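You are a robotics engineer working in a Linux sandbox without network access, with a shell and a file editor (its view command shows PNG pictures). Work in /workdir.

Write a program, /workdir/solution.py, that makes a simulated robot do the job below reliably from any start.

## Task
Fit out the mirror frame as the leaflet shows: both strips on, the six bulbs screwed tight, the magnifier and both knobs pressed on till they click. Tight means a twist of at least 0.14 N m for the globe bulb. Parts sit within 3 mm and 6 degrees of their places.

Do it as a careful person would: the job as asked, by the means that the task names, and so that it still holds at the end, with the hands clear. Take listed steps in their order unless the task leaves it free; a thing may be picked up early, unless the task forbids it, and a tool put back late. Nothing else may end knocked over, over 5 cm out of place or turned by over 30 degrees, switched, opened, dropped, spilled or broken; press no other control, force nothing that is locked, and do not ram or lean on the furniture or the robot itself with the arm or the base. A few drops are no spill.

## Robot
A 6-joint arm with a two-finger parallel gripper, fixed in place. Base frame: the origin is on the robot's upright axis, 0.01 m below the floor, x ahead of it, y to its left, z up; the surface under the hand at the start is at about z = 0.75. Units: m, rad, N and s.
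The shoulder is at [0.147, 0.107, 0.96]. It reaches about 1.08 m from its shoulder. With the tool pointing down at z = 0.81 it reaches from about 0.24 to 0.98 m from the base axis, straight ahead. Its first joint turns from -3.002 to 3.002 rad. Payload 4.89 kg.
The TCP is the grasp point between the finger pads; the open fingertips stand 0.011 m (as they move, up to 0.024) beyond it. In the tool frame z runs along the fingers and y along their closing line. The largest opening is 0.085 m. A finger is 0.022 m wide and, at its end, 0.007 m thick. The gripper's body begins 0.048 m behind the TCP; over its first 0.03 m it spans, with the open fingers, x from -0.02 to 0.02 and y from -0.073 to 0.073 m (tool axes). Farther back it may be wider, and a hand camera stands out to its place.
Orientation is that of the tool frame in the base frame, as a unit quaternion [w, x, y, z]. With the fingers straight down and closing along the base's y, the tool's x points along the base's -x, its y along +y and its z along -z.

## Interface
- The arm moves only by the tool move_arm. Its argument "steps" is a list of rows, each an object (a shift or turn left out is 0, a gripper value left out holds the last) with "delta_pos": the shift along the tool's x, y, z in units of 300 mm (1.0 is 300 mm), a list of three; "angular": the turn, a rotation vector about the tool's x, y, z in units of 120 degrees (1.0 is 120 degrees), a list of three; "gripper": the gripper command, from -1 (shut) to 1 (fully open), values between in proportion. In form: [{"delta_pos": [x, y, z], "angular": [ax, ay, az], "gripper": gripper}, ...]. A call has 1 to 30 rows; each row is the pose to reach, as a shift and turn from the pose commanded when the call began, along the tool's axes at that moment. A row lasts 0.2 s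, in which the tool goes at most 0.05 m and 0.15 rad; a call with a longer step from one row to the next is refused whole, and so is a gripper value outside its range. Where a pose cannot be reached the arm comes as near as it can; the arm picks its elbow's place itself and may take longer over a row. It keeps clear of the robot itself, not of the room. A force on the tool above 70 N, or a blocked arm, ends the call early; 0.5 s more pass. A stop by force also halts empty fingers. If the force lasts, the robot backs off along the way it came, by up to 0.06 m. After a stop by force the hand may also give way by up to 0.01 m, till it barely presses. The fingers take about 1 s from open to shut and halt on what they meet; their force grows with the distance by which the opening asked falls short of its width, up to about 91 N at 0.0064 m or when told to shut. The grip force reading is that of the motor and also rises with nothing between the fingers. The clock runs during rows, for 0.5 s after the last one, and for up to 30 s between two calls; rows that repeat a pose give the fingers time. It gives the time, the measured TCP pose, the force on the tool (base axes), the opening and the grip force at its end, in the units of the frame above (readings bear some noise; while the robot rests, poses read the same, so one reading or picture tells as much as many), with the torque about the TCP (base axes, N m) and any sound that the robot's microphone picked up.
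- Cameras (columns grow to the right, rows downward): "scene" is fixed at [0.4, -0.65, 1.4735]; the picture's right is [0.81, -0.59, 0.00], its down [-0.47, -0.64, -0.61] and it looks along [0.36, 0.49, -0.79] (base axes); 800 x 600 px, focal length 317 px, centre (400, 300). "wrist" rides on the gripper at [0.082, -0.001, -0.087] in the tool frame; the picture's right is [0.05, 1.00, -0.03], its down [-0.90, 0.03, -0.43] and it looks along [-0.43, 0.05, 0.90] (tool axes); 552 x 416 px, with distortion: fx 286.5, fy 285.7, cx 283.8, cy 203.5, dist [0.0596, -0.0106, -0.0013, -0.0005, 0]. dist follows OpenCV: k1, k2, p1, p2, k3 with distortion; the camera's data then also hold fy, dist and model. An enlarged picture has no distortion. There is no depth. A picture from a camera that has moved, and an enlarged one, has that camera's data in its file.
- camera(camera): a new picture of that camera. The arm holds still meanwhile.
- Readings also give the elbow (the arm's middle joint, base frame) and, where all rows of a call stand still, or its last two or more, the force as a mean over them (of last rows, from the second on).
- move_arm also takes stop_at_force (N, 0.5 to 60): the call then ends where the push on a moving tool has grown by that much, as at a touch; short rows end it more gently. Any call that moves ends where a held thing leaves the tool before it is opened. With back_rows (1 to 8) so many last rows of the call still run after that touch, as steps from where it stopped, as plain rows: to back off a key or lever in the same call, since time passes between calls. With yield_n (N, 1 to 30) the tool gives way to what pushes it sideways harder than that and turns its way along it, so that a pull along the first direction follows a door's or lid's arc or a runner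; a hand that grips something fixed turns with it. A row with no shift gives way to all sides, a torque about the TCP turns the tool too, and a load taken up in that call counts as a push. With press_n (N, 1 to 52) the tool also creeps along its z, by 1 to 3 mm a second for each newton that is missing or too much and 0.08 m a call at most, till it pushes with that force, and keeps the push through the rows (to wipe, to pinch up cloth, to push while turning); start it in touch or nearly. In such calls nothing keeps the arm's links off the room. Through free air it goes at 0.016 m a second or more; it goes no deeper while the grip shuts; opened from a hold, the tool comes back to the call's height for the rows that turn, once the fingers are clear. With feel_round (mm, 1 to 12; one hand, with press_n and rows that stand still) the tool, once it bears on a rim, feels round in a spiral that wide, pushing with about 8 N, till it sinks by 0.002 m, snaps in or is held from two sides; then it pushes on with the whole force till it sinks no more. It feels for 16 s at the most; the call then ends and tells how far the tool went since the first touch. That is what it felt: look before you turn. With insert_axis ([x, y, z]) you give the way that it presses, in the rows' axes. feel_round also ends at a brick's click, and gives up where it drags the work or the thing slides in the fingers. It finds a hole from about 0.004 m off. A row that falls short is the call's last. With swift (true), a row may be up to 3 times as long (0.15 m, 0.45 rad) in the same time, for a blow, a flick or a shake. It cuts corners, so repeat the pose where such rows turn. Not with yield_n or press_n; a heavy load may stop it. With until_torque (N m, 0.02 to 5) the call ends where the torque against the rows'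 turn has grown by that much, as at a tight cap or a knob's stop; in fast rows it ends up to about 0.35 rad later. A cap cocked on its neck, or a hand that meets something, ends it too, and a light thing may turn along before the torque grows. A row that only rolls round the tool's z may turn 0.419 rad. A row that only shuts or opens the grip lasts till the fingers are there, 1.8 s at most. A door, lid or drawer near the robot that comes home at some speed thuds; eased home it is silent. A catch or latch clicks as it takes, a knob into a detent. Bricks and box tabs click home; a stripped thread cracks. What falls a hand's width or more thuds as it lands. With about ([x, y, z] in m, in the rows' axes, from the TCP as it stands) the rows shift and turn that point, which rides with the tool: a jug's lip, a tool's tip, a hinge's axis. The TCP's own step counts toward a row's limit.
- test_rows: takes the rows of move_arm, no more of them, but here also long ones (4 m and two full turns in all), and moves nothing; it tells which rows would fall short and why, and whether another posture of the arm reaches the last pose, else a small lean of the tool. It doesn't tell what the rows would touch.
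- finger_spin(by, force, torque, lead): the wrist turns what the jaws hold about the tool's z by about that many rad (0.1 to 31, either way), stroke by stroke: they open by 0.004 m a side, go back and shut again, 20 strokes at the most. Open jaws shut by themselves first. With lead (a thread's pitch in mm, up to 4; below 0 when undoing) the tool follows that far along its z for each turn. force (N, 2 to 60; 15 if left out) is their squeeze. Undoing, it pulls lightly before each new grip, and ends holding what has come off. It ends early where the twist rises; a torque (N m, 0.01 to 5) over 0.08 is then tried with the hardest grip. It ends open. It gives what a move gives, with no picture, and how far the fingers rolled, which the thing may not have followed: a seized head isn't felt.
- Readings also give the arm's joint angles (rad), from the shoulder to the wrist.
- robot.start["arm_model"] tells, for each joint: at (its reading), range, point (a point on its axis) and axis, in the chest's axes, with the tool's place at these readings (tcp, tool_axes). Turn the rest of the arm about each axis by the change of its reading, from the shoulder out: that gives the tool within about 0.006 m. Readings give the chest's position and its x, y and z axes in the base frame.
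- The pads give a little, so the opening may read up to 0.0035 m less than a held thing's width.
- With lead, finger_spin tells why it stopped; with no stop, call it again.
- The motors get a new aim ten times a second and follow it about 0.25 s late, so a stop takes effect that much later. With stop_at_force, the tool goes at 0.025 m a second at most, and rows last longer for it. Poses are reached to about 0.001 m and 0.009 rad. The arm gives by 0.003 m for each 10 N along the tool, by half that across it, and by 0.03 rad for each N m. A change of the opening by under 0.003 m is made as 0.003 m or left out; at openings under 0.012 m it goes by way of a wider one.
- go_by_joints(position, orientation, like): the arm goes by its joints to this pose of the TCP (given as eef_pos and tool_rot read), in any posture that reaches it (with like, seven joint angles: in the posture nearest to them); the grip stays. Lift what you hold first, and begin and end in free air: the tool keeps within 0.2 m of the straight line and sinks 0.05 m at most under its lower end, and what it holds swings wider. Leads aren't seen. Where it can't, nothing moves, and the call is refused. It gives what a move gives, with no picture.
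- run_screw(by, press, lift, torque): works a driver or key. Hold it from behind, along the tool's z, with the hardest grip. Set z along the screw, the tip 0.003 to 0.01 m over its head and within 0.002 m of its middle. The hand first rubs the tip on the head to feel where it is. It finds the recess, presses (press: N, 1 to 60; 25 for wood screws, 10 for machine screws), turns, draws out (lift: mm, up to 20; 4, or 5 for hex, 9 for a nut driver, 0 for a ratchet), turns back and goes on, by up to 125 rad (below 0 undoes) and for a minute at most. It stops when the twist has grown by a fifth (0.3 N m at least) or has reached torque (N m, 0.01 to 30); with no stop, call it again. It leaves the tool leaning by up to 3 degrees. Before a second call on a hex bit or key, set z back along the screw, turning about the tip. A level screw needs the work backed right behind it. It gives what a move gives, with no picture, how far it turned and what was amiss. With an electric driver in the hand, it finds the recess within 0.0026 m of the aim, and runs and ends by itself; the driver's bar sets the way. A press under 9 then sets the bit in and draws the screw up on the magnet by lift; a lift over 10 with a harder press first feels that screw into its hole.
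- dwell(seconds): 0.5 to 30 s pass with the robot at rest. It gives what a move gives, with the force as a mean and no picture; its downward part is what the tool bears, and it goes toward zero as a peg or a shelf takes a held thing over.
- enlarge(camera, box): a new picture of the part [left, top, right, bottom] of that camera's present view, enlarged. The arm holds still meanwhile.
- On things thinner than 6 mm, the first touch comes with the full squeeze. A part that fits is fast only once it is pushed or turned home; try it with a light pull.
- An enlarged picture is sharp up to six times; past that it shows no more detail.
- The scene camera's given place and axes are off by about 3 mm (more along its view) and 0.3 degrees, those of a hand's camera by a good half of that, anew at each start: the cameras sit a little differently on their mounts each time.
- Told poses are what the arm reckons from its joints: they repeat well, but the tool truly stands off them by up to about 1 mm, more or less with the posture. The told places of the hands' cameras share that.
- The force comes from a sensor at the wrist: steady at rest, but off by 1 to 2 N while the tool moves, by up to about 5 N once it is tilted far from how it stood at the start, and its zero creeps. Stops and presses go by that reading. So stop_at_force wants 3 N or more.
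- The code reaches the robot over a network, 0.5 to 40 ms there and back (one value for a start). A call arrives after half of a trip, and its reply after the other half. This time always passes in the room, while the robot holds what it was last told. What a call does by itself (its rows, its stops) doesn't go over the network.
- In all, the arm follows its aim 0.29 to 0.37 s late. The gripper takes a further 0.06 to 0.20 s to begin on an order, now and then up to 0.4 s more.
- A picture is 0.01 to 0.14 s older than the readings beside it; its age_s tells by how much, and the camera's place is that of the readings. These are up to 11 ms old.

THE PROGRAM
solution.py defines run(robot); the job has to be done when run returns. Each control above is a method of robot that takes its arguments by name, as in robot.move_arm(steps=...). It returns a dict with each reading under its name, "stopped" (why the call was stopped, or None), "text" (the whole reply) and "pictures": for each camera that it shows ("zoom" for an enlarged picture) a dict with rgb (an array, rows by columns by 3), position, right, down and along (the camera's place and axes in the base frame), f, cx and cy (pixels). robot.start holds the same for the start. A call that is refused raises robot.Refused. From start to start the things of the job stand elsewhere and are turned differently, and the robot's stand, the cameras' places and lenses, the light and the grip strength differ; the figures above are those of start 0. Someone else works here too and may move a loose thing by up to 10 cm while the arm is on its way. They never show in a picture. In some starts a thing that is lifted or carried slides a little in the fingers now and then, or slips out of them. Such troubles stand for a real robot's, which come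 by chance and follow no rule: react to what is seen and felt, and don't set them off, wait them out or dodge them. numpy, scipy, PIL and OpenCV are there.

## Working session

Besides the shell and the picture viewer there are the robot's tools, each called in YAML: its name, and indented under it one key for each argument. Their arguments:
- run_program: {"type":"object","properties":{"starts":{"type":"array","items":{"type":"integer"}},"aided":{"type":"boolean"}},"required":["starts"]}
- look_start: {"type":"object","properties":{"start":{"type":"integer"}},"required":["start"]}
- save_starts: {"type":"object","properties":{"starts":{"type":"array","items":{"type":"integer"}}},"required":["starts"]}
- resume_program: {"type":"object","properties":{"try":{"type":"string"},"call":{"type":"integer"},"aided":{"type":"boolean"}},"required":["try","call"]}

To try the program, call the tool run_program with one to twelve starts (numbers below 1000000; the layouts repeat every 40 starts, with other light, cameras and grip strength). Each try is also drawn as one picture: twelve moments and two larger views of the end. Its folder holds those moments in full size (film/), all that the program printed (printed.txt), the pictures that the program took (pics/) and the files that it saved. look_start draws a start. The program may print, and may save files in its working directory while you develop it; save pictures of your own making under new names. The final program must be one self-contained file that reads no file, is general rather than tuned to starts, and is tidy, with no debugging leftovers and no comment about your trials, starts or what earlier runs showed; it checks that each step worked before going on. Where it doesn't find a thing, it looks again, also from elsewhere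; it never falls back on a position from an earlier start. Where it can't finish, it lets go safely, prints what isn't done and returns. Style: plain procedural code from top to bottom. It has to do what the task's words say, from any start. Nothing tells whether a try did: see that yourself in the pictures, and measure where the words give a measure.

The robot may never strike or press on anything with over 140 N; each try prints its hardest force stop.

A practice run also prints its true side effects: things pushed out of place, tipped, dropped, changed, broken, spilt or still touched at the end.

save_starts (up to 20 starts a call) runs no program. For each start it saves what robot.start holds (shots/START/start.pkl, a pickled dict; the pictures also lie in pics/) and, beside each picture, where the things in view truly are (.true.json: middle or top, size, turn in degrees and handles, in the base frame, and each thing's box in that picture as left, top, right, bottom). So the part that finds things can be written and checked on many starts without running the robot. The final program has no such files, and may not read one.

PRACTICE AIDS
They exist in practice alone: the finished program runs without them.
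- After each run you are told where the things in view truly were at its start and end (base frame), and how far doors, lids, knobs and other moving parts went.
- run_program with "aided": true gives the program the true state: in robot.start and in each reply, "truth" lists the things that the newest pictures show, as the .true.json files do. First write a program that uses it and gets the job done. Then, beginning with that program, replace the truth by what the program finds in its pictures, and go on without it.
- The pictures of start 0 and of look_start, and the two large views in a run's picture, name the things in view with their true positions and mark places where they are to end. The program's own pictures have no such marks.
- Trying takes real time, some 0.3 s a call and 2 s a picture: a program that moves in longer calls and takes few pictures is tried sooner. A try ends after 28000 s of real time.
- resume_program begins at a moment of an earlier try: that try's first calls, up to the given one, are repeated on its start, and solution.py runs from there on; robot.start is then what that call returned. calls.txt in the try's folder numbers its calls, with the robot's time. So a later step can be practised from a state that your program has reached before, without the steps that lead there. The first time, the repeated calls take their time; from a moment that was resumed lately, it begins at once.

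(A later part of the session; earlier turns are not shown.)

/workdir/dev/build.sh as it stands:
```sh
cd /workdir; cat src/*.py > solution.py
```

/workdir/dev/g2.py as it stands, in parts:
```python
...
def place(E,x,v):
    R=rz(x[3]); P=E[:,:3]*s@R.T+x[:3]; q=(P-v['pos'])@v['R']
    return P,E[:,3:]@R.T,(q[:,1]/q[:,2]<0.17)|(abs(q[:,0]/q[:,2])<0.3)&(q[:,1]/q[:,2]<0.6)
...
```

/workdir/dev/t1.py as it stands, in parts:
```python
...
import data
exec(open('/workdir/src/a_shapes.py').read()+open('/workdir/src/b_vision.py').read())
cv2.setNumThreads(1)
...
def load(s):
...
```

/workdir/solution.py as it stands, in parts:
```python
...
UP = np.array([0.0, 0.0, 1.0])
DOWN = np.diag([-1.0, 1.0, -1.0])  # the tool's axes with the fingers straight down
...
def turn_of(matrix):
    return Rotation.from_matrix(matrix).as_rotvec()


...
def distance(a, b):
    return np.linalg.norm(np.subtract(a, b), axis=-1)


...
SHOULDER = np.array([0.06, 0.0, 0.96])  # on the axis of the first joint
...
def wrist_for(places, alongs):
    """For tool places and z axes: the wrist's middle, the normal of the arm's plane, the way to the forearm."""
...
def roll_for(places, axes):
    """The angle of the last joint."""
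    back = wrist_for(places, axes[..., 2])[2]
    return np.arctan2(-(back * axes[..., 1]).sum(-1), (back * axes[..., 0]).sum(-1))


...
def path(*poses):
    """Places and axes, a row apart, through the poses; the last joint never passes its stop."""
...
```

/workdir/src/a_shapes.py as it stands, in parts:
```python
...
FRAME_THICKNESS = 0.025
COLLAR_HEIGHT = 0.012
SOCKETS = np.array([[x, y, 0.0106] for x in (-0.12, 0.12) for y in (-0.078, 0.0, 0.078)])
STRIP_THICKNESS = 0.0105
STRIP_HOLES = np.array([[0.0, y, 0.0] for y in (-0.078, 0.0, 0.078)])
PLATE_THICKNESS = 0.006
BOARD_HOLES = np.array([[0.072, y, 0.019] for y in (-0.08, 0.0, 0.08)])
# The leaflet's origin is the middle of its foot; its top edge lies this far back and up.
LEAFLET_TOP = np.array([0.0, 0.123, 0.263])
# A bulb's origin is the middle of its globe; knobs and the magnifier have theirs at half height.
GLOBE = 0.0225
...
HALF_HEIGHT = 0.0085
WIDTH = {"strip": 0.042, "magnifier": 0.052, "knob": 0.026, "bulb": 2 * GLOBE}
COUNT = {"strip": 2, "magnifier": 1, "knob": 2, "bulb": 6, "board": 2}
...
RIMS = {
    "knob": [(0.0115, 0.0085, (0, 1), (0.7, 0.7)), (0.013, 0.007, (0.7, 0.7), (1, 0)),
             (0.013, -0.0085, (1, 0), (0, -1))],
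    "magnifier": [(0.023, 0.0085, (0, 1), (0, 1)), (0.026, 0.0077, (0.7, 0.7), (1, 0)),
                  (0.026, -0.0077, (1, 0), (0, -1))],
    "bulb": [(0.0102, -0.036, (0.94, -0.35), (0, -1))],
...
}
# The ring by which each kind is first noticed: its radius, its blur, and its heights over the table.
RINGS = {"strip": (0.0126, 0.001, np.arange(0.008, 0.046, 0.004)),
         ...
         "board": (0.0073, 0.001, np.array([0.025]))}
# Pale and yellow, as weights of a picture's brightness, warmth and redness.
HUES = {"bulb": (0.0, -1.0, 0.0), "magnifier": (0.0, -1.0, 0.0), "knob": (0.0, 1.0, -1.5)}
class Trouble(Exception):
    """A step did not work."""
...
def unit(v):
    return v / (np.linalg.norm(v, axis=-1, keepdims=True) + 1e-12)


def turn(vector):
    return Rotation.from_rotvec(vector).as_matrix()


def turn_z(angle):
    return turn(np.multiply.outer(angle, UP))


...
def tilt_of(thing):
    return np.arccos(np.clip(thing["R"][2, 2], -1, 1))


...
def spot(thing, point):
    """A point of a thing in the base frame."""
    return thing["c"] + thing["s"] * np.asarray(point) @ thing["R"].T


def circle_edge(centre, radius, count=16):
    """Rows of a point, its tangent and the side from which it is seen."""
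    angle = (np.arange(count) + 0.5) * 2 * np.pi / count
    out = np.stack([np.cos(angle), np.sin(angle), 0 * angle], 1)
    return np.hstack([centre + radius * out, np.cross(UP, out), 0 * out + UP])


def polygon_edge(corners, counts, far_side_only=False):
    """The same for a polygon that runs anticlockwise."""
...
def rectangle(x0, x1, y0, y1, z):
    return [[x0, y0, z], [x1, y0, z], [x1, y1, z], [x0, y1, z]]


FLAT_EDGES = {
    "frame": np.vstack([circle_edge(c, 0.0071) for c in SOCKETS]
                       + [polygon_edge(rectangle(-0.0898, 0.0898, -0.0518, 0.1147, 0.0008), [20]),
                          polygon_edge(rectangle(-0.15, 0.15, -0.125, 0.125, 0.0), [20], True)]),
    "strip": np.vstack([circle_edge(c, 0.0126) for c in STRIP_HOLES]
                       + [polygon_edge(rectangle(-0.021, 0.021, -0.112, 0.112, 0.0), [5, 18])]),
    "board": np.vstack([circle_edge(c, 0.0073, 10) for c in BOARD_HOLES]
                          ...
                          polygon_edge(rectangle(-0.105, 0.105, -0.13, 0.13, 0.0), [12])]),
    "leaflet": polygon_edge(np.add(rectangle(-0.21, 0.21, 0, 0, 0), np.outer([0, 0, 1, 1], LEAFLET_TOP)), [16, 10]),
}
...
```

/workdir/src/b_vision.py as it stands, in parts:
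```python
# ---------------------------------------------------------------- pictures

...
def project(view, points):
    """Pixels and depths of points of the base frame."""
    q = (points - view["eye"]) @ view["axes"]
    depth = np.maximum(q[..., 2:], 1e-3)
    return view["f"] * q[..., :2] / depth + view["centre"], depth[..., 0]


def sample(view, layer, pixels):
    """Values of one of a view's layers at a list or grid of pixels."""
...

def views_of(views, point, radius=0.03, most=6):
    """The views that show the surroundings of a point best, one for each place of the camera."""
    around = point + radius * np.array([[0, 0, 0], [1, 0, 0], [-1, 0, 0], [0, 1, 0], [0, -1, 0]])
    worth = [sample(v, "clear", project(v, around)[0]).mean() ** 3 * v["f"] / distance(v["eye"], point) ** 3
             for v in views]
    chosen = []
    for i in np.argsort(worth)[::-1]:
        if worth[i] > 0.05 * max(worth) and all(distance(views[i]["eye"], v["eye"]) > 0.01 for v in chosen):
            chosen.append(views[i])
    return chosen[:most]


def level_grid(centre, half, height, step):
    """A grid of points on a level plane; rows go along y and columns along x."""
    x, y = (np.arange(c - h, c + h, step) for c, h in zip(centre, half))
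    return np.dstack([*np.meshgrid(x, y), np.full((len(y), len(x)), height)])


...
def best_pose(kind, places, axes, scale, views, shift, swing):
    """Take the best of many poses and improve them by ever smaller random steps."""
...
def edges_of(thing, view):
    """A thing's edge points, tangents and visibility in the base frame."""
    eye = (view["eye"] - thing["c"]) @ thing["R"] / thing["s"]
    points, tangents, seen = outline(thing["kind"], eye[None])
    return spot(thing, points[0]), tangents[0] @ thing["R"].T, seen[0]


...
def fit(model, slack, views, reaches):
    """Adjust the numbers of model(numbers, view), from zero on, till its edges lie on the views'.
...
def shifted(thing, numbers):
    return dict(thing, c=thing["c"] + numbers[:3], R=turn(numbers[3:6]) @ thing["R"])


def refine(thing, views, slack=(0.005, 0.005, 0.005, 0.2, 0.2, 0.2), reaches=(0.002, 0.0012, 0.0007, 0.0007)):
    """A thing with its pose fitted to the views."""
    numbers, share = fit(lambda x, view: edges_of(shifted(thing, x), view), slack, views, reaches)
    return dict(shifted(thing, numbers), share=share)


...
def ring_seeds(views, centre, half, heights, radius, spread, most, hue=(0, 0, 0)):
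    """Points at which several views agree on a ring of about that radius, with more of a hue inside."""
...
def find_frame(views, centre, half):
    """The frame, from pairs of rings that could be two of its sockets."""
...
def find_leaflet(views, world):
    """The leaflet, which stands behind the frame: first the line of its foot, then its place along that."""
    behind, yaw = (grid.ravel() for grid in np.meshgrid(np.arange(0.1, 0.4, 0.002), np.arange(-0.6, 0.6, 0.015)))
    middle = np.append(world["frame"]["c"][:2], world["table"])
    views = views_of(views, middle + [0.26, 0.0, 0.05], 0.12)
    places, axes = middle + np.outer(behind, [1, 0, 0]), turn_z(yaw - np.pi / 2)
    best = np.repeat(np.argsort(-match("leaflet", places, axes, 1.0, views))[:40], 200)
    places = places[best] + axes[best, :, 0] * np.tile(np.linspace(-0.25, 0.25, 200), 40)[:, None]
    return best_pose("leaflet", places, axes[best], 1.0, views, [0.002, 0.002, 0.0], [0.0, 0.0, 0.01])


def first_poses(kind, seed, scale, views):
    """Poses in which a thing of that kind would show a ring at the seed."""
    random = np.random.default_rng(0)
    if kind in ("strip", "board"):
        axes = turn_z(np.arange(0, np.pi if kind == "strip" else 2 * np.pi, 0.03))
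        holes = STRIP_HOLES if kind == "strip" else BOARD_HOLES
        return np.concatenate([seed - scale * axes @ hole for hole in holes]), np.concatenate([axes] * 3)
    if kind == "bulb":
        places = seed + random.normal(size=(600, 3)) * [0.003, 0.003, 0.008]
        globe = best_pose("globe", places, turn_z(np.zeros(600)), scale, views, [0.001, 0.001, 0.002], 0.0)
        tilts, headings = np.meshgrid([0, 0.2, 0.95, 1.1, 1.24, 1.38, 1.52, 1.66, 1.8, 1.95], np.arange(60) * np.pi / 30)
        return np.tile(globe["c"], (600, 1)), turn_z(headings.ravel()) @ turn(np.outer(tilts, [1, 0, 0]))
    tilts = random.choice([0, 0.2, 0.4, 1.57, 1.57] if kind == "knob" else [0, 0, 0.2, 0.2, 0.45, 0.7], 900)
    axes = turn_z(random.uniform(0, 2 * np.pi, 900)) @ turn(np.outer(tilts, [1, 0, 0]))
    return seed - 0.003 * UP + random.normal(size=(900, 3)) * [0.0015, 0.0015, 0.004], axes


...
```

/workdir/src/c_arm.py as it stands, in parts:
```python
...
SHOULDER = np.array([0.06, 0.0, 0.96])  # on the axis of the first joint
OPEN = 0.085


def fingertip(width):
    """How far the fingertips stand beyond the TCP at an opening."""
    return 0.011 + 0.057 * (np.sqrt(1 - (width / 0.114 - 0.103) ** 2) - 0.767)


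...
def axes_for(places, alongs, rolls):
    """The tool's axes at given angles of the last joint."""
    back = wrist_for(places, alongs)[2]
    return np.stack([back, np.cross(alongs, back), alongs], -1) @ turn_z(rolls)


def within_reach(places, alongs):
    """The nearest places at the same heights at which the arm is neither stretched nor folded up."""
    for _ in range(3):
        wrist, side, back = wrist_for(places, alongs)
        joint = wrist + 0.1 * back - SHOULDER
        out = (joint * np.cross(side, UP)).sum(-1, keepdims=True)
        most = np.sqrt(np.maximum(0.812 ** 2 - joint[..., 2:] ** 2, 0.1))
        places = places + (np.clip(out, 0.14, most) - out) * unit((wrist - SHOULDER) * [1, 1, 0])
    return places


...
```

```bash
cd /workdir && export OMP_NUM_THREADS=1 OPENBLAS_NUM_THREADS=1 && python3 - <<'E'
exec(open('solution.py').read())
np.set_printoptions(precision=2,suppress=True,linewidth=200)
O=pickle.load(open('runs/011_start0/reach.pkl','rb'))
bad=[o for o in O if 'every row' not in o[2]]
print(len(bad)); print(bad[0][2]); print(bad[1][2])
import re
L=[]
for p,R,t in bad:
    w,side,back=wrist_for(p,R[:,2]); j=w+.1*back-SHOULDER; ah=np.cross(side,UP)
    L.append((j@ah,f"out {j@ah:.2f} up {j[2]:.2f} wout {(w-SHOULDER)@ah:.2f} fwd {R[:,2]@ah:.2f} side {R[:,2]@side:.2f} roll {roll_for(p,R):.1f} {p} "+t[:110].replace('\n',' ')))
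for l in sorted(L)[:30]: print(l[1])
E
```

```text
50
would fall short: row 14 (row 14: joint 6 at its end (1 is at the shoulder); short by 0.008 m and 0.489 rad; another posture of the arm reaches the last pose)
would fall short: row 13, 14 (row 13: joint 6 at its end (1 is at the shoulder); short by 0.005 m and 0.559 rad; another posture of the arm reaches the last pose)
out 0.14 up -0.16 wout 0.19 fwd 0.88 side -0.06 roll 2.8 [0.36 0.29 0.77] would fall short: row 13, 14 (row 13: the arm would meet the robot's body; short by 0.033 m and 0.175 rad; ano
out 0.14 up 0.17 wout 0.24 fwd 0.27 side -0.07 roll -1.1 [0.21 0.29 0.92] would fall short: row 14 (row 14: the arm would meet the robot's body; short by 0.05 m and 0.227 rad; no clear
out 0.14 up 0.05 wout 0.22 fwd -0.44 side 0.67 roll 1.2 [0.35 0.12 0.8 ] would fall short: row 14 (row 14: the arm would meet the robot's body; short by 0.007 m and 0.052 rad; no clea
out 0.14 up 0.22 wout 0.21 fwd -0.66 side 0.48 roll -1.8 [ 0.29 -0.11  0.97] would fall short: row 9 (row 9: the arm would meet the robot's body; short by 0.009 m and 0.035 rad; no clear 
out 0.14 up -0.01 wout 0.24 fwd 0.19 side -0.84 roll 1.6 [ 0.31 -0.15  0.86] would fall short: row 14 (row 14: the arm would meet the robot's body; short by 0.026 m and 0.244 rad; no clea
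out 0.14 up 0.01 wout 0.21 fwd -0.56 side 0.61 roll -2.1 [ 0.24 -0.23  0.77] would fall short: row 10, 11 (row 10: the arm would meet the robot's body; short by 0.013 m and 0.035 rad; no 
out 0.14 up 0.04 wout 0.24 fwd 0.19 side -0.15 roll -2.7 [0.33 0.15 0.78] would fall short: row 14 (row 14: the arm would meet the robot's body; short by 0.007 m and 0.052 rad; no clea
out 0.14 up 0.02 wout 0.24 fwd 0.16 side -0.57 roll 1.9 [0.32 0.09 0.81] would fall short: row 14 (row 14: the arm would meet the robot's body; short by 0.033 m and 0.122 rad; no clea
out 0.14 up -0.05 wout 0.22 fwd 0.60 side -0.17 roll 2.8 [0.21 0.35 0.78] would fall short: row 13, 14 (row 13: the arm would meet the robot's body; short by 0.033 m and 0.122 rad; ano
out 0.15 up 0.12 wout 0.23 fwd -0.35 side 0.77 roll 2.4 [0.41 0.03 0.9 ] would fall short: row 13, 14 (row 13: the arm would meet the robot's body; short by 0.005 m and 1.745 rad; ano
out 0.15 up -0.01 wout 0.22 fwd 0.48 side -0.75 roll 0.6 [0.39 0.03 0.91] would fall short: row 10, 11 (row 10: the arm would meet the robot's body; short by 0.02 m and 0.105 rad; anot
out 0.15 up 0.16 wout 0.25 fwd 0.04 side -0.27 roll -0.6 [0.23 0.2  0.89] would fall short: row 13 (row 13: the arm would meet the robot's body; short by 0.009 m and 0.035 rad; no clea
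out 0.15 up 0.06 wout 0.23 fwd -0.37 side 0.72 roll 2.1 [ 0.25 -0.28  0.83] would fall short: row 11, 12, 13, 14 (row 11: the arm would meet the robot's body; short by 0.007 m and 1.414 
out 0.15 up 0.02 wout 0.23 fwd 0.44 side -0.52 roll 0.2 [0.24 0.29 0.86] would fall short: row 14 (row 14: the arm would meet the robot's body; short by 0.022 m and 0.035 rad; no clea
out 0.15 up -0.03 wout 0.24 fwd 0.27 side -0.62 roll 1.3 [ 0.37 -0.01  0.79] would fall short: row 12, 13 (row 12: the arm would meet the robot's body; short by 0.019 m and 0.087 rad; ano
out 0.15 up 0.26 wout 0.25 fwd -0.18 side 0.37 roll 2.1 [ 0.24 -0.24  0.98] would fall short: row 12, 13, 14 (row 12: joint 6 at its end (1 is at the shoulder); short by 0.007 m and 1.36
out 0.15 up 0.23 wout 0.24 fwd -0.31 side 0.75 roll -2.7 [ 0.25 -0.3   1.  ] would fall short: row 9 (row 9: the arm would meet the robot's body; short by 0.017 m and 0.07 rad; no clear p
out 0.17 up 0.20 wout 0.27 fwd 0.02 side 0.04 roll 2.3 [ 0.33 -0.15  0.92] would fall short: row 14 (row 14: joint 6 at its end (1 is at the shoulder); short by 0.004 m and 0.908 rad; a
out 0.18 up 0.03 wout 0.28 fwd -0.03 side -0.52 roll -2.9 [0.29 0.14 0.78] would fall short: row 14 (row 14: the arm would meet the robot's body; short by 0.02 m and 2.932 rad; another 
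out 0.18 up 0.25 wout 0.28 fwd 0.01 side -0.07 roll -1.4 [0.2  0.27 0.97] would fall short: row 13, 14 (row 13: the arm would meet the robot's body; short by 0.008 m and 0.052 rad; no 
out 0.21 up 0.09 wout 0.29 fwd 0.44 side -0.61 roll -1.1 [0.22 0.36 0.95] would fall short: row 11, 12, 13, 14 (row 11: the arm would meet the robot's body; short by 0.016 m and 0.07 r
out 0.22 up 0.28 wout 0.32 fwd -0.03 side -0.12 roll -2.9 [0.28 0.25 0.99] would fall short: row 14 (row 14: joint 6 at its end (1 is at the shoulder); short by 0.003 m and 0.279 rad; a
out 0.22 up 0.12 wout 0.31 fwd -0.25 side -0.78 roll 2.3 [0.25 0.18 0.9 ] would fall short: row 12, 13, 14 (row 12: the arm would meet the robot's body; short by 0.017 m and 0.052 rad;
out 0.23 up 0.18 wout 0.32 fwd -0.19 side 0.03 roll -2.9 [0.21 0.27 0.88] would fall short: row 14 (row 14: joint 6 at its end (1 is at the shoulder); short by 0.004 m and 0.349 rad; a
out 0.23 up 0.22 wout 0.33 fwd 0.06 side -0.28 roll 2.7 [ 0.4  -0.09  0.95] would fall short: row 14 (row 14: joint 6 at its end (1 is at the shoulder); short by 0.002 m and 0.454 rad; a
out 0.25 up 0.10 wout 0.32 fwd -0.64 side 0.40 roll 2.9 [0.32 0.11 0.83] would fall short: row 13, 14 (row 13: joint 6 at its end (1 is at the shoulder); short by 0.003 m and 0.698 ra
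out 0.25 up 0.09 wout 0.34 fwd -0.44 side -0.01 roll -2.7 [0.2  0.23 0.78] would fall short: row 14 (row 14: joint 6 at its end (1 is at the shoulder); short by 0.005 m and 0.576 rad; a
out 0.28 up 0.25 wout 0.38 fwd -0.01 side -0.10 roll 2.9 [ 0.37 -0.24  0.96] would fall short: row 12, 13, 14 (row 12: joint 6 at its end (1 is at the shoulder); short by 0.003 m and 0.92
out 0.29 up 0.00 wout 0.34 fwd 0.78 side -0.35 roll -2.8 [0.3  0.48 0.92] would fall short: row 13, 14 (row 13: joint 6 at its end (1 is at the shoulder); short by 0.005 m and 0.559 ra
out 0.29 up 0.22 wout 0.39 fwd -0.00 side -0.16 roll -1.7 [0.21 0.38 0.94] would fall short: row 11, 12, 13, 14 (row 11: the arm would meet the robot's body; short by 0.006 m and 0.035 
```

```bash
cd /workdir && export OMP_NUM_THREADS=1 OPENBLAS_NUM_THREADS=1 && python3 - <<'E'
exec(open('solution.py').read())
np.set_printoptions(precision=2,suppress=True,linewidth=200)
O=pickle.load(open('runs/011_start0/reach.pkl','rb'))
import re
p0=np.array([0.4243, -0.1223, 1.102]); R0=DOWN
L=[];G=[]
for p,R,t in O:
    P,A=path((p0,R0),(p,R)); i=np.unique(np.linspace(0,len(P)-1,14).astype(int)); P,A=P[i],A[i]
    rv=turn_of(R0.T@A); wrap=np.r_[False,np.cumsum(distance(rv[1:],rv[:-1])>2)>0]
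    m=re.search(r'\(row (\d+): ([^;]*);',t); k=int(m.group(1))-1 if m else len(P)
    for n in range(min(k+1,len(P))):
        if wrap[n]: break
        q,B=P[n],A[n]
        w,side,back=wrist_for(q,B[:,2]); j=w+.1*back-SHOULDER; ah=np.cross(side,UP)
        if n<k: G.append((j@ah,j[2])); continue
        L.append((j@ah,f"out {j@ah:.2f} up {j[2]:.2f} fwd {B[:,2]@ah:.2f} side {B[:,2]@side:.2f} roll {roll_for(q,B):.1f} {q} "+m.group(2)))
for l in sorted(L)[:40]: print(l[1])
print(np.histogram(np.array(G)[:,0],[.13,.15,.17,.19,.21,.25,.3,.7,.8,.82]))
print([o[2] for o in O if 'no clear' in o[2]][0])
r=pickle.load(open('shots/0/start.pkl','rb')); print(r['arm_model'])
E
```

```text
out 0.14 up 0.17 fwd 0.27 side -0.07 roll -1.1 [0.21 0.29 0.92] the arm would meet the robot's body
out 0.14 up 0.02 fwd 0.52 side -0.67 roll 0.5 [0.4  0.02 0.93] the arm would meet the robot's body
out 0.14 up 0.05 fwd -0.44 side 0.67 roll 1.2 [0.35 0.12 0.8 ] the arm would meet the robot's body
out 0.14 up 0.22 fwd -0.66 side 0.48 roll -1.8 [ 0.29 -0.11  0.97] the arm would meet the robot's body
out 0.14 up -0.01 fwd 0.19 side -0.84 roll 1.6 [ 0.31 -0.15  0.86] the arm would meet the robot's body
out 0.14 up 0.05 fwd -0.44 side 0.64 roll -2.0 [ 0.26 -0.24  0.8 ] the arm would meet the robot's body
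out 0.14 up 0.04 fwd 0.19 side -0.15 roll -2.7 [0.33 0.15 0.78] the arm would meet the robot's body
out 0.14 up 0.02 fwd 0.16 side -0.57 roll 1.9 [0.32 0.09 0.81] the arm would meet the robot's body
out 0.14 up 0.15 fwd 0.01 side -0.71 roll 1.8 [0.28 0.12 0.94] the arm would meet the robot's body
out 0.15 up -0.00 fwd 0.57 side -0.07 roll 2.5 [0.24 0.34 0.82] the arm would meet the robot's body
out 0.15 up -0.12 fwd 0.84 side 0.01 roll 2.5 [0.38 0.29 0.8 ] the arm would meet the robot's body
out 0.15 up 0.16 fwd 0.04 side -0.27 roll -0.6 [0.23 0.2  0.89] the arm would meet the robot's body
out 0.15 up 0.01 fwd 0.30 side -0.56 roll 1.1 [ 0.37 -0.02  0.82] the arm would meet the robot's body
out 0.15 up 0.02 fwd 0.44 side -0.52 roll 0.2 [0.24 0.29 0.86] the arm would meet the robot's body
out 0.15 up 0.23 fwd -0.31 side 0.75 roll -2.7 [ 0.25 -0.3   1.  ] the arm would meet the robot's body
out 0.15 up 0.18 fwd 0.53 side -0.22 roll -1.0 [0.31 0.28 0.99] the arm would meet the robot's body
out 0.15 up 0.26 fwd 0.02 side -0.07 roll -1.3 [0.22 0.23 0.98] the arm would meet the robot's body
out 0.20 up 0.25 fwd 0.04 side -0.12 roll -1.5 [0.26 0.26 0.98] the arm would meet the robot's body
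out 0.57 up 0.10 fwd 0.11 side -0.84 roll -2.0 [ 0.75 -0.05  0.96] the arm would meet the robot's body
(array([ 188,  271,  276,  397, 1178, 1444, 2322,   96,    7]), array([0.13, 0.15, 0.17, 0.19, 0.21, 0.25, 0.3 , 0.7 , 0.8 , 0.82]))
would fall short: row 13 (row 13: the arm would meet the robot's body; short by 0.009 m and 0.035 rad; no clear posture reaches the last pose from here; it does with the tool turned by [-0.244, -0.105, -0.017] rad about the base axes)
{'at': [-0.67928, -0.31451, 0.0, 1.93679, 1.62333, 1.57132, -0.68015], 'range': [[-2.96706, 2.96706], [-1.65806, 1.95477], [0.0, 0.0], [0.03491, 2.86234], [-1.15192, 4.76475], [-2.96706, 2.96706], [-3.05433, 3.05433]], 'point': [[0.06, 0.0, 0.0], [0.1467, 0.1074, 0.0], [0.1467, 0.1074, 0.0], [-0.0379, 0.088, 0.4042], [0.2667, -0.1579, 0.384], [0.3465, -0.0591, 0.384], [0.4243, -0.122, 0.2841]], 'axis': [[0.0, 0.0, 1.0], [0.6282, 0.778, 0.0], [0.0, 0.0, 0.0], [0.6282, 0.778, 0.0], [-0.6282, -0.778, 0.0], [-0.778, 0.6282, -0.001], [0.0005, -0.0009, -1.0]], 'slides': [False, False, False, False, False, False, False], 'tcp': [0.4244, -0.1222, 0.142], 'tool_axes': [[-1.0, -0.0008, -0.0005], [-0.0008, 1.0, -0.0009], [0.0005, -0.0009, -1.0]]}
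```

```bash
cd /workdir && export OMP_NUM_THREADS=1 OPENBLAS_NUM_THREADS=1
python3 - <<'E'
s=open('src/a_shapes.py').read()
s=s.replace('''STRIP_HOLES = np.array([[0.0, y, 0.0] for y in (-0.078, 0.0, 0.078)])''','''STRIP_HOLES = np.array([[x, 0.0, 0.0] for x in (-0.078, 0.0, 0.078)])''')
s=s.replace('polygon_edge(rectangle(-0.021, 0.021, -0.112, 0.112, 0.0), [5, 18])','polygon_edge(rectangle(-0.112, 0.112, -0.021, 0.021, 0.0), [18, 5])')
s=s.replace('''# The leaflet's origin is the middle of its foot; its top edge lies this far back and up.
LEAFLET_TOP = np.array([0.0, 0.123, 0.263])
''','''LEAFLET_SLOPE = 1.133  # its origin is the middle of its foot
''')
s=s.replace('''polygon_edge(np.add(rectangle(-0.21, 0.21, 0, 0, 0), np.outer([0, 0, 1, 1], LEAFLET_TOP)), [16, 10])''','''polygon_edge(rectangle(-0.21, 0.21, 0.0, 0.29, 0.0), [16, 14])''')
s=s.replace('''STRIP_THICKNESS = 0.0105
''','''PINS = np.array([[-0.06, -0.088, 0.012], [0.06, -0.088, 0.012]])
RECESS = np.array([0.0, -0.088, -0.0014])
''').replace('COLLAR_HEIGHT = 0.012\n','').replace('PLATE_THICKNESS = 0.006\n','')
s=s.replace('''+ [polygon_edge(rectangle(-0.0898''','''+ [circle_edge(RECESS, 0.0264, 32),
                          polygon_edge(rectangle(-0.0898''')
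open('src/a_shapes.py','w').write(s)

s=open('src/b_vision.py').read()
s=s.replace('''    places, axes = middle + np.outer(behind, [1, 0, 0]), turn_z(yaw - np.pi / 2)
''','''    places, axes = middle + np.outer(behind, [1, 0, 0]), turn_z(yaw - np.pi / 2) @ turn([LEAFLET_SLOPE, 0, 0])
''').replace('''    views = views_of(views, middle + [0.26, 0.0, 0.05], 0.12)
''','''    views = views_of(views, middle + [0.28, 0.0, 0.12], 0.12)
''')
s=s[:s.index('def first_poses')]+'''def first_poses(kind, seed, world, views):
    """Poses in which a thing of that kind would show a ring at the seed."""
    random, scale = np.random.default_rng(0), world["frame"]["s"]
    if kind in ("strip", "board"):
        axes = turn_z(np.arange(0, np.pi if kind == "strip" else 2 * np.pi, 0.03))
        holes = STRIP_HOLES if kind == "strip" else BOARD_HOLES
        return np.concatenate([seed - scale * axes @ hole for hole in holes]), np.concatenate([axes] * 3)
    if kind == "bulb":
        places = seed + random.normal(size=(600, 3)) * [0.003, 0.003, 0.008]
        globe = best_pose("globe", places, turn_z(np.zeros(600)), scale, views, [0.001, 0.001, 0.002], 0.0)
        tilts, headings = np.meshgrid(np.linspace(0.96, 2.08, 9), np.arange(60) * np.pi / 30)
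        return np.tile(globe["c"], (tilts.size, 1)), turn_z(headings.ravel()) @ turn(np.outer(tilts, [1, 0, 0]))
    tilts = random.choice([0, 0.2, 0.4, 1.57, 1.57] if kind == "knob" else [0, 0, 0.2, 0.2, 0.45, 0.7], 900)
    axes = turn_z(random.uniform(0, 2 * np.pi, 900)) @ turn(np.outer(tilts, [1, 0, 0]))
    return seed - 0.003 * UP + random.normal(size=(900, 3)) * [0.0015, 0.0015, 0.004], axes


def stands_in_hole(globe, world):
    """Whether a globe is where only that of a standing bulb can be."""
    frame = world["frame"]
    local = (globe - frame["c"]) @ frame["R"] / frame["s"]
    if abs(local[0]) < 0.16 and abs(local[1]) < 0.135:
        return local[2] > 0.041
    return local[2] + FRAME_THICKNESS > 0.054


def thing_at(kind, seed, world, views):
    """The best pose for a thing of that kind at a seed."""
    places, axes = first_poses(kind, seed, world, views)
    shift, swing, slack = [0.0015, 0.0015, 0.003], [0.15] * 3, [0.005] * 3 + [0.2] * 3
    if kind == "strip":
        swing = [0.08, 0.08, 0.015]
    if kind == "board":
        shift, swing, slack = [0.001, 0.001, 0.0], [0.0, 0.0, 0.01], [0.003, 0.003, 0.001, 1e-5, 1e-5, 0.03]
    if kind == "bulb" and stands_in_hole(places[0], world):
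        axes, swing, slack = 0 * axes + np.eye(3), 0.0, [0.005] * 3 + [0.005] * 3
    thing = best_pose(kind, places, axes, world["frame"]["s"], views, shift, swing)
    return refine(thing, views, slack) if thing["score"] > 0.15 else dict(thing, share=0.0)


def tint_of(thing, views):
    """How much more of its kind's hue a thing has than the views have on the whole."""
    inner = thing["c"] + 0.28 * WIDTH[thing["kind"]] * circle_edge(0, 1.0, 12)[:, :3]
    tints = [np.median(sample(v, "small", project(v, inner)[0]), axis=0) - v["usual"] for v in views]
    return np.percentile(np.dot(tints, HUES[thing["kind"]]), 60)


def merit_of(thing, views):
    """Above zero where the views bear a thing out."""
    kind = thing["kind"]
    thing["tint"] = tint_of(thing, views) if kind in HUES else 0.0
    bonus = {"knob": 0.4, "bulb": 0.1}.get(kind, 0.0) * np.clip(thing["tint"], -0.5, 0.6)
    return thing["share"] + bonus - {"strip": 0.55, "board": 0.35, "magnifier": 0.45, "knob": 0.58, "bulb": 0.52}[kind]


def candidates(kind, world, views, centre, half, known):
    """Fitted poses of one kind in a region: at its rings, and at the things known there."""
    scale, (radius, spread, heights, most) = world["frame"]["s"], RINGS[kind]
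    seeds = list(ring_seeds(views, centre, half, world["table"] + scale * heights, scale * radius, spread,
                            most if max(half) > 0.3 else most // 3, HUES.get(kind, (0, 0, 0))))
    if kind == "board":
        seeds += [np.append(t["c"][:2], seeds[0][2]) for t in things_of(world, "bulb") if tilt_of(t) < 0.3]
    found = []
    for seed in seeds + [thing["c"] for thing in known if thing["kind"] == kind]:
        near = views_of(views, seed, 0.08 if kind in FLAT_EDGES else 0.03)
        if len(near) > 1:
            thing = thing_at(kind, seed, world, near)
            found.append(dict(thing, merit=merit_of(thing, near)))
    return found


def things_of(world, kind):
    return [thing for thing in world["things"] if thing["kind"] == kind]


def forget(world, thing):
    world["things"] = [other for other in world["things"] if other is not thing]


def overlap(thing, other):
    if thing["kind"] == other["kind"]:
        return gap([other], thing["c"]) < 0.006
    return thing["kind"] in RIMS and other["kind"] in RIMS and distance(thing["c"], other["c"]) < 0.022


def find_things(world, kinds, views, centre, half):
    """Find the loose things of those kinds in a region afresh, as many as the kit has."""
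    known, found = [], []
    for thing in world["things"]:
        near = views_of(views, thing["c"])
        if thing["kind"] in kinds and "fitted" not in thing and len(near) > 1 and all(abs(thing["c"] - centre)[:2] < half):
            forget(world, thing)
            known.append(thing)
            if thing["kind"] in FLAT_EDGES:
                thing = refine(thing, near)
                found.append(dict(thing, merit=merit_of(thing, near)))
    for kind in kinds:
        if len(things_of(world, kind)) < COUNT[kind]:
            found += candidates(kind, world, views, centre, half, known)
    for thing in sorted(found, key=lambda thing: -thing["merit"]):
        if thing["merit"] > 0 and len(things_of(world, thing["kind"])) < COUNT[thing["kind"]]:
            if not any(overlap(thing, other) for other in world["things"]):
                world["things"].append(thing)


'''
s=s.replace('''def views_of(''','''def hide(view, points):
    """Leave the part of a view that a convex body covers out of all matching."""
    pixels = np.clip(project(view, points)[0], -20000, 20000).astype(np.int32)
    cv2.fillConvexPoly(view["clear"], cv2.convexHull(pixels), 0.0)


def views_of(''')
open('src/b_vision.py','w').write(s)

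s=open('src/a_shapes.py').read()
a=s.index('# The ring by which'); b=s.index('# Pale and yellow')
s=s[:a]+'''# The ring by which each kind is first noticed: radius, blur, heights over the table, how many to try.
RINGS = {"strip": (0.0126, 0.001, np.arange(0.008, 0.052, 0.004), 16),
         "magnifier": (0.0255, 0.0018, np.arange(0.014, 0.056, 0.004), 12),
         "knob": (0.0128, 0.0018, np.arange(0.010, 0.056, 0.004), 30),
         "bulb": (0.0235, 0.002, np.arange(0.020, 0.092, 0.006), 21),
         "board": (0.0073, 0.001, np.array([0.025]), 16)}
'''+s[b:]
open('src/a_shapes.py','w').write(s)

s=open('src/c_arm.py').read()
s=s[:s.index('def within_reach')]+'''def stretch(places, alongs):
    """How far out the end of the forearm is, how far it could be at that height, and the way outward."""
    wrist, side, back = wrist_for(places, alongs)
    joint = wrist + 0.1 * back - SHOULDER
    most = np.sqrt(np.maximum(0.812 ** 2 - joint[..., 2] ** 2, 0.1))
    return (joint * np.cross(side, UP)).sum(-1), most, unit((wrist - SHOULDER) * [1, 1, 0])


def within_reach(places, alongs, least=FOLDED):
    """The nearest places at the same heights at which the arm is neither stretched nor folded up."""
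    for _ in range(3):
        out, most, outward = stretch(places, alongs)
        places = places + (np.clip(out, least, most) - out)[..., None] * outward
    return places


def path(*poses):
    """Places and axes, a row apart, through the poses; the last joint never passes its stop."""
    places, axes = map(np.array, zip(*poses))
    least = min(FOLDED, stretch(places, axes[..., 2])[0].min() - 0.002)
    corners = np.column_stack([places, axes[..., 2], roll_for(places, axes)])
    fine = np.vstack([np.linspace(a, b, 400) for a, b in zip(corners, corners[1:])])
    places = within_reach(fine[:, :3], unit(fine[:, 3:6]), least)
    axes = axes_for(places, unit(fine[:, 3:6]), fine[:, 6])
    turns = np.linalg.norm(turn_of(axes[1:] @ axes[:-1].transpose(0, 2, 1)), axis=1)
    rows = np.cumsum(np.maximum(distance(places[1:], places[:-1]) / 0.04, turns / 0.12) + 1e-9)
    picks = np.searchsorted(rows, np.linspace(0, rows[-1], int(rows[-1]) + 2)[1:]) + 1
    return places[picks], axes[picks]


def read(hand, reply):
    """Take over the readings of a reply; gives why the call was stopped, if it was."""
    w, x, y, z = reply["tool_rot"]
    hand.update(c=np.array(reply["eef_pos"], float), R=Rotation.from_quat([x, y, z, w]).as_matrix(),
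                width=reply["gripper_width"], roll=reply["joint angles"][-1],
                force=np.array(reply["ft_force"], float), twist=reply["ft_torque"][2])
    hand["heard"] += str(reply.get("heard") or "")
    return reply.get("stopped")


def send(hand, places, axes, **options):
    """One call of move_arm through poses of the base frame."""
    rows = [{"delta_pos": ((place - hand["c"]) @ hand["R"] / 0.3).tolist(),
             "angular": (turn_of(hand["R"].T @ pose) / TURN_UNIT).tolist()} for place, pose in zip(places, axes)]
    return read(hand, hand["robot"].move_arm(steps=rows, **options))


def follow(hand, places, axes):
    """Go along a path, in calls that turn by less than half a turn, and come to rest at its end."""
    rows = np.minimum(np.arange(len(places) + 2), len(places) - 1)
    for call in np.array_split(rows, len(rows) // 20 + 1):
        stopped = send(hand, places[call], axes[call])
        if stopped:
            raise Trouble(f"the arm was stopped: {stopped}")


def move(hand, place, axes, within=0.003):
    """Go straight to a pose and make up for what the arm falls short by."""
    for _ in range(3):
        places, poses = path((hand["c"], hand["R"]), (place, axes))
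        if distance(hand["c"], places[-1]) < within and np.linalg.norm(turn_of(hand["R"].T @ poses[-1])) < 12 * within:
            return
        follow(hand, places, poses)
    if distance(hand["c"], places[-1]) > 0.004 or np.linalg.norm(turn_of(hand["R"].T @ poses[-1])) > 0.04:
        raise Trouble("the arm did not reach its pose")


def touch(hand, place, force, step):
    """Go straight to a place in short steps, but only till the tool meets something."""
    while True:
        count = int(distance(hand["c"], place) / step) + 1
        places = np.linspace(hand["c"], place, count + 1)[1:31]
        if send(hand, places, [hand["R"]] * len(places), stop_at_force=force) or count <= 30:
            return


def grip(hand, width):
    read(hand, hand["robot"].move_arm(steps=[{"gripper": float(np.clip(2 * width / OPEN - 1, -1, 1))}]))


def roll(hand, angle, step, **options):
    """Roll the tool about its z by an angle, or by as much of it as one call takes."""
    angles = np.linspace(0, angle, int(abs(angle) / step) + 2)[1:31]
    rows = [{"angular": [0.0, 0.0, float(a / TURN_UNIT)]} for a in angles]
    return read(hand, hand["robot"].move_arm(steps=rows, **options))


'''
s=s.replace('OPEN = 0.085\n','FOLDED = 0.23  # with the end of the forearm nearer than this, the arm may meet itself\nOPEN = 0.085\nTURN_UNIT = np.radians(120)\n')
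open('src/c_arm.py','w').write(s)
E
cat > src/d_room.py <<'E'
# ---------------------------------------------------------------- keeping clear

# Things as obstacles are columns: the middle of the top, two half sizes, level and all-round rounding.
COLUMNS = {
    "frame": [(0, 0, 0, 0.15, 0.125, 0, 0)] + [(x, y, 0.012, 0, 0, 0.012, 0) for x, y, _ in SOCKETS]
    + [(*pin, 0, 0, 0.003, 0) for pin in PINS],
    "board": [(0, 0, 0, 0.105, 0.13, 0, 0), (0.072, 0, 0.019, 0.017, 0.12, 0, 0)],
    "leaflet": [(0, 0.145, 0, 0.21, 0.145, 0, 0.004)],
    "strip": [(0, 0, 0, 0.112, 0.021, 0, 0)],
    "magnifier": [(0, 0, HALF_HEIGHT, 0, 0, 0.026, 0)],
    "knob": [(0, 0, 0.005, 0, 0, 0.007, 0.007)],
    "bulb": [(0, 0, 0, 0, 0, 0, GLOBE), (0, 0, -0.025, 0, 0, 0, 0.014), (0, 0, -0.045, 0, 0, 0, 0.008)],
}
# Things in the hand are balls: the middle and the radius.
BALLS = {
    "strip": [(x, y, -0.005, 0.005) for x in np.linspace(-0.107, 0.107, 13) for y in (-0.016, 0.016)],
    "magnifier": [(*point[:3], 0.008) for point in circle_edge(0, 0.018, 8)],
    "knob": [(*point[:3], 0.008) for point in circle_edge(0, 0.005, 4)],
    "bulb": [(0, 0, 0, GLOBE), (0, 0, -0.025, 0.013), (0, 0, -0.045, 0.0068)],
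}
CLUTTER_HEIGHT = 0.19
MAP_HALF, MAP_STEP = (0.6, 0.9), 0.005
NO_WAY = 1000.0  # the cost of a pose that cannot be taken


def gap(things, points):
    """The distance of each point from the nearest of the things."""
    least = np.full(points.shape[:-1], np.inf)
    for thing in things:
        axes = thing["R"] if thing["kind"] in FLAT_EDGES or tilt_of(thing) < 0.5 else np.eye(3)
        for *top, half_x, half_y, level, around in COLUMNS[thing["kind"]]:
            x, y, z = np.moveaxis((points - spot(thing, top)) @ axes / thing["s"], -1, 0)
            out = np.hypot(np.maximum(abs(x) - half_x, 0), np.maximum(abs(y) - half_y, 0)) - level
            least = np.minimum(least, thing["s"] * (np.hypot(np.maximum(out, 0), np.maximum(z, 0)) - around))
    return least


def clutter_gap(world, points):
    """The distance of each point from whatever else stands on the table."""
    corner, spaces = world["clutter"]
    cells = np.clip((points[..., :2] - corner) / MAP_STEP + 0.5, 0, np.array(spaces.shape[::-1]) - 1).astype(int)
    return np.hypot(spaces[cells[..., 1], cells[..., 0]], np.maximum(points[..., 2] - world["table"] - CLUTTER_HEIGHT, 0))


def map_clutter(world, views):
    grid = level_grid(world["frame"]["c"], MAP_HALF, world["table"], MAP_STEP)
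    free = gap([world["frame"]] + world["things"], grid) < 0.1
    free |= grid[..., 0] < world["frame"]["c"][0] - 0.2
    world["clutter"] = grid[0, 0, :2], MAP_STEP * cv2.distanceTransform(free.astype(np.uint8), cv2.DIST_L2, 5)


def balls_of(thing):
    balls = np.array(BALLS[thing["kind"]])
    return np.column_stack([spot(thing, balls[:, :3]), thing["s"] * balls[:, 3]])


def hand_balls(*widths):
    """Balls, in the tool's axes, that outline the hand and its camera with the fingers at those openings."""
    balls = [(0, 0, z, 0.04) for z in (-0.11, -0.145, -0.18)]
    balls += [(-0.036, 0, -0.1, 0.024), (0.05, 0, -0.11, 0.02), (0.083, 0, -0.098, 0.026)]
    for side in (-1, 1):
        balls += [(0, side * 0.016, -0.075, 0.03), (0, side * 0.05, -0.07, 0.023)]
        for width in widths:
            finger = [(x, out, back, 0.001) for x in (-0.01, 0, 0.01) for out, back in
                      ((0.001, 0.001), (0.0065, 0.001), (0.0135, 0.006), (0.0135, 0.017), (0.0135, 0.028))]
            balls += [(x, side * (width / 2 + out), fingertip(width) - back, radius)
                      for x, out, back, radius in finger + [(0, 0.02, 0.05, 0.014)]]
    return np.array(balls)


def crowding(world, places, axes, balls, room=0.005):
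    """A cost for each pose of the tool that grows as the hand or the wrist comes near anything."""
    wrist, side, back = wrist_for(places, axes[..., 2])
    joints = np.stack([wrist] + [wrist + 0.1 * back - across * side for across in (0.0, 0.07, 0.14)], 1)
    points = np.concatenate([places[:, None] + balls[:, :3] @ axes.transpose(0, 2, 1), joints], 1)
    radii = np.append(balls[:, 3], [0.062] * 4)
    known = np.minimum(gap([world["frame"]] + world["things"], points), points[..., 2] - world["table"])
    near, unsure = (np.clip(1 - (space - radii) / (room + 0.4 * radii), 0, 2) for space in (known, clutter_gap(world, points)))
    return (near ** 3 + unsure ** 3) @ np.where(radii > 0.01, 4.0, 1.0) + NO_WAY * (near > 1).any(1)


def strain(places, axes):
    """A cost for each pose of the tool that grows with its lean and toward the arm's limits."""
    alongs, rolls = axes[..., 2], abs(roll_for(places, axes))
    out, most, _ = stretch(places, alongs)
    sideways = abs((wrist_for(places, alongs)[1] * alongs).sum(-1))
    lean = np.arccos(np.clip(-alongs[:, 2], -1, 1))
    limits = np.array([(FOLDED - out) / 0.085, (out - most + 0.03) / 0.027, (sideways - 0.65) / 0.2,
                       (rolls - 2.6) / 0.35, (lean - 0.8) / 0.4]).clip(0)
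    return 2 * lean ** 2 + 4 * (limits ** 2).sum(0) + NO_WAY * (limits > 1).any(0)


def travel(hand, world, place, axes):
    """Go up, across and down to a pose, no higher than it takes to stay clear."""
    balls = np.vstack([hand_balls(hand["width"])] + ([balls_of(hand["held"])] if hand["held"] else []))
    ways = [path((hand["c"], hand["R"]), (np.append(hand["c"][:2], height), hand["R"]),
                 (np.append(place[:2], height), axes), (place, axes))
            for height in max(hand["c"][2], place[2]) + np.arange(0, 0.28, 0.03)]
    costs = [crowding(world, *way, balls, 0.025).sum() + 0.3 * level for level, way in enumerate(ways)]
    follow(hand, *ways[np.argmin(costs)])
    move(hand, place, axes)


E
cat > src/e_look.py <<'E'
# ---------------------------------------------------------------- looking

SIGHT = unit(np.array([-0.17, 0.0, 1.0]))  # the middle of what the fingers leave free, in the tool's axes
TILES = [(0, 0, 1, 1), (0, 0, 0.53, 0.53), (0.47, 0, 1, 0.53), (0.24, 0.25, 0.76, 0.77)]
# Places of the TCP, from the middle of a survey, and the tool's forward lean at each.
FRAME_SURVEY = [(-0.1, 0.14, 0), (-0.1, -0.14, 0), (0.08, -0.14, 0), (0.08, 0.14, 0)]
LEFT_SURVEY = [(-0.02, 0.1, 0.7), (-0.03, 0.17, 0), (0.07, 0.33, 0), (-0.03, 0.5, 0), (-0.19, 0.45, 0), (-0.19, 0.2, 0)]
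KIT_SURVEY = LEFT_SURVEY + [(x, -y, lean) for x, y, lean in LEFT_SURVEY[::-1]]
# The tool's lean forward and to the left, and the angle of the last joint, for each view of a point.
CLOSE_VIEWS = [(0.15, 0.38, 0.0), (0.15, -0.38, 0.0), (-0.3, 0.0, 0.0)]
CALIBRATION_VIEWS = [(0.0, 0.0, -2.5), (0.0, -0.4, -1.5), (0.0, 0.3, -1.5), (0.5, 0.0, 0.0), (-0.3, 0.0, 0.0),
                     (0.0, 0.4, 1.5), (0.0, -0.3, 1.5), (0.0, 0.0, 2.5)]


def make_hand(robot):
    hand = {"robot": robot, "s": 1.0, "held": None, "heard": "", "camera error": np.zeros(6)}
    read(hand, robot.start)
    picture = robot.start["pictures"]["wrist"]
    hand["camera"] = dict(in_hand_view(hand, make_view(picture, 0.3)), size=np.array(picture["rgb"].shape[1::-1]))
    return hand


def in_hand_view(hand, view):
    """A view with its place and axes in the tool's frame."""
    return dict(view, eye=(view["eye"] - hand["c"]) @ hand["R"], axes=hand["R"].T @ view["axes"])


def photograph(hand, box, span):
    """A view of a part of the hand camera's picture, given in shares of its size, less the fingers."""
    box = np.round(np.multiply(box, np.tile(hand["camera"]["size"], 2))).astype(int).tolist()
    view = make_view(hand["robot"].enlarge(camera="wrist", box=box)["pictures"]["zoom"], span)
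    shift, swing = hand["camera error"].reshape(2, 3)
    view.update(eye=view["eye"] + view["axes"] @ shift, axes=view["axes"] @ turn(swing))
    half, tip = hand["width"] / 2, fingertip(hand["width"])
    finger = [(-0.0005, -0.0015), (0.01, -0.0015), (0.017, 0.003), (0.036, 0.045), (0.036, 0.08), (-0.0005, 0.08)]
    for side in (-1, 1):
        hide(view, spot(hand, [(x, side * (half + out), tip - back) for out, back in finger for x in (-0.0125, 0.0125)]))
    return view


def close_up(hand, point, radius):
    """A view of a point's surroundings from where the hand is."""
    camera = hand["camera"]
    pixel, depth = project(camera, (point - hand["c"]) @ hand["R"])
    half = np.clip(radius * camera["f"] / depth / camera["size"][1], 1 / 12, 1 / 2)
    middle = np.clip(pixel / camera["size"], half, 1 - half)
    return photograph(hand, [*(middle - half), *(middle + half)], depth)


def views_around(hand, world, point, radius, stances, swing=0.0):
    """Close-ups of a point from several sides, turned round it by swing."""
    views, heading = [], np.arctan2(point[1], point[0]) + swing
    for forward, left, angle in stances:
        along = turn_z(heading) @ unit(np.array([forward, left, -1.0]))
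        axes = axes_for(within_reach(point - 0.25 * along, along), along, angle)
        places = point - axes @ hand["camera"]["eye"] - np.outer(np.arange(0.33, 0.6, 0.03), axes @ SIGHT)
        places = within_reach(places, along)
        costs = crowding(world, places, np.array([axes] * len(places)), hand_balls(hand["width"]), 0.025)
        travel(hand, world, places[np.argmin(costs + 0.1 * np.arange(len(places)))], axes)
        views.append(close_up(hand, point, radius))
    return views


def survey(hand, middle, stations):
    """Wide views from high above a middle, well over everything on the table."""
    views = []
    move(hand, np.append(hand["c"][:2], middle[2] + 0.34), hand["R"])
    for x, y, lean in stations:
        axes = turn([0, -lean, 0]) @ DOWN
        move(hand, within_reach(middle + [x, y, 0.34], axes[:, 2]), axes)
        views += [photograph(hand, tile, 0.45) for tile in (TILES[:1] if lean else TILES)]
    return views


def seek_frame(hand, middle):
    """Find the frame, looking farther round each time that it isn't seen."""
    views = []
    for x, y in [(0, 0), (0.1, 0.05), (-0.05, -0.25), (-0.05, 0.25)]:
        views += survey(hand, middle + [x, y, 0], FRAME_SURVEY)
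        frame = find_frame(views, middle + [x, y, 0], (0.33, 0.36))
        if frame:
            return frame
    raise Trouble("the mirror frame was not found")


def calibrate(hand, world):
    """Fit the frame's pose and size together with the error in the hand camera's told place and axes."""
    frame = world["frame"]

    def model(numbers, view):
        points, tangents, seen = edges_of(dict(shifted(frame, numbers), s=frame["s"] + numbers[6]), view)
        in_camera = ((points - view["eye"]) @ view["axes"] - numbers[7:10]) @ turn(numbers[10:])
        return view["eye"] + in_camera @ view["axes"].T, tangents, seen

    views = views_around(hand, world, frame["c"], 0.17, CALIBRATION_VIEWS)
    slack = [0.01, 0.01, 0.01, 1e-5, 1e-5, 0.05, 0.03] + [0.002, 0.002, 0.004] + [0.003] * 3
    numbers, share = fit(model, slack, views, (0.006, 0.005, 0.004, 0.003, 0.002, 0.002, 0.001, 0.001))
    if share < 0.5:
        raise Trouble("the hand camera could not be checked against the frame")
    hand["camera error"] += numbers[7:]
    world["frame"] = frame = dict(shifted(frame, numbers), s=frame["s"] + numbers[6])
    world["table"] = frame["c"][2] - FRAME_THICKNESS * frame["s"]


def refit_frame(world, views, slack, reaches):
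    """The frame, fitted to those of its edges that nothing covers."""
    frame, open_views = world["frame"], []
    solid = [thing for thing in world["things"] if thing["kind"] in WIDTH]
    for view in views:
        points = edges_of(frame, view)[0]
        rays = points + np.arange(0.002, 0.1, 0.005)[:, None, None] * unit(view["eye"] - points)
        open_views.append(dict(view, uncovered=gap(solid, rays).min(0) > 0.0005))

    def model(numbers, view):
        points, tangents, seen = edges_of(shifted(frame, numbers), view)
        return points, tangents, seen & view["uncovered"]

    numbers, share = fit(model, slack, open_views, reaches)
    return dict(shifted(frame, numbers), share=share)


def shift_frame(world, frame):
    """Note a new pose of the frame; what is fitted to it goes along."""
    for thing in world["things"]:
        if "fitted" in thing:
            thing.update(carried(frame, relative(world["frame"], thing)))
    world["frame"] = frame


def inspect(hand, world, point, radius):
    """Look at a region from three sides and bring all that is known of it up to date."""
    grip(hand, OPEN)
    views = views_around(hand, world, point, radius + 0.02, CLOSE_VIEWS, 1.1 * world["setbacks"])
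    if gap([world["frame"]], point - UP) < 0.001:
        frame = refit_frame(world, views, [0.003, 0.003, 0.0003, 1e-5, 1e-5, 0.02], (0.004, 0.003, 0.002, 0.001, 0.001))
        if frame["share"] < 0.4:
            frame = seek_frame(hand, frame["c"])
            shift_frame(world, dict(world["frame"], c=np.append(frame["c"][:2], world["frame"]["c"][2]), R=frame["R"]))
            raise Trouble("the frame was not where it had been")
        shift_frame(world, frame)
    find_things(world, WIDTH, views, point, (radius, radius))


def take_stock(hand, world):
    """Survey the table for the parts, the boards, the leaflet and the clutter."""
    grip(hand, OPEN)
    middle = world["frame"]["c"]
    views = survey(hand, middle + turn_z(2.0 * world["setbacks"]) @ [0.0, 0.04, 0.0] * bool(world["setbacks"]), KIT_SURVEY)
    for kinds in (WIDTH, ["board"]):
        find_things(world, kinds, views, middle - [0.03, 0, 0], (0.34, 0.62))
    if not things_of(world, "leaflet"):
        world["things"].append(find_leaflet(views, world))
    map_clutter(world, views)


E
python3 - <<'E'
s=open('/workdir/src/a_shapes.py').read()
s=s.replace('''def circle_edge(''','''def relative(base, thing):
    """A thing with its pose in the axes of another."""
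    return dict(thing, c=(thing["c"] - base["c"]) @ base["R"], R=base["R"].T @ thing["R"])


def carried(base, thing):
    """A thing whose pose is given in the axes of another, back in the base frame."""
    return dict(thing, c=base["c"] + base["R"] @ thing["c"], R=base["R"] @ thing["R"])


def circle_edge(''',1)
open('/workdir/src/a_shapes.py','w').write(s)
E
cat > dev/e9.py <<'E'
import pickle,time
np.set_printoptions(precision=4,suppress=True,linewidth=170)
PICS=[]; TRUTH=[]
_mv=make_view
def make_view(p,span):
    v=_mv(p,span); v["rgb"]=p["rgb"]; v["span"]=span; return v
_ph=photograph
def photograph(hand,box,span):
    v=_ph(hand,box,span); PICS.append({k:v[k] for k in("rgb","span","eye","axes","f","centre")}|{"clear":v["clear"]>0}); return v
class Spy:
    def __init__(s,r): s.r=r; s.start=r.start; s.Refused=r.Refused
    def __getattr__(s,n):
        def f(**k):
            o=getattr(s.r,n)(**k)
            for t in o.get("truth") or []:
                if not any(q["name"]==t["name"] and distance(q["centre"],t["centre"])<.01 for q in TRUTH): TRUTH.append(t)
            return o
        return f
def run(robot):
    t0=time.time(); hand=make_hand(Spy(robot))
    frame=seek_frame(hand,np.array([.62,.16,.77]))
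    world={"frame":frame,"table":frame["c"][2]-.025,"things":[],"setbacks":0,"clutter":(np.zeros(2),np.ones((1,1)))}
    n1=len(PICS); t1=time.time(); calibrate(hand,world); n2=len(PICS); t2=time.time()
    take_stock(hand,world); n3=len(PICS); t3=time.time(); first=[dict(t) for t in world["things"]]; looks=[]
    for t in first:
        if t["kind"] in WIDTH:
            n=len(PICS); views_around(hand,world,t["c"],.15 if t["kind"]=="strip" else .1,CLOSE_VIEWS); looks.append((t,n))
    print(hand["camera error"]*1000,np.diff([t0,t1,t2,t3,time.time()]).round(),len(first))
    pickle.dump(dict(pics=PICS,n=(n1,n2,n3),world=world,truth=TRUTH,looks=looks,error=hand["camera error"]),open("data.pkl","wb"))
E
cat src/*.py dev/e9.py > solution.py; python3 -c "import solution"; df -h /workdir | tail -1
```

```text
/dev/vda        252G  2.2G   80G   3% /
```

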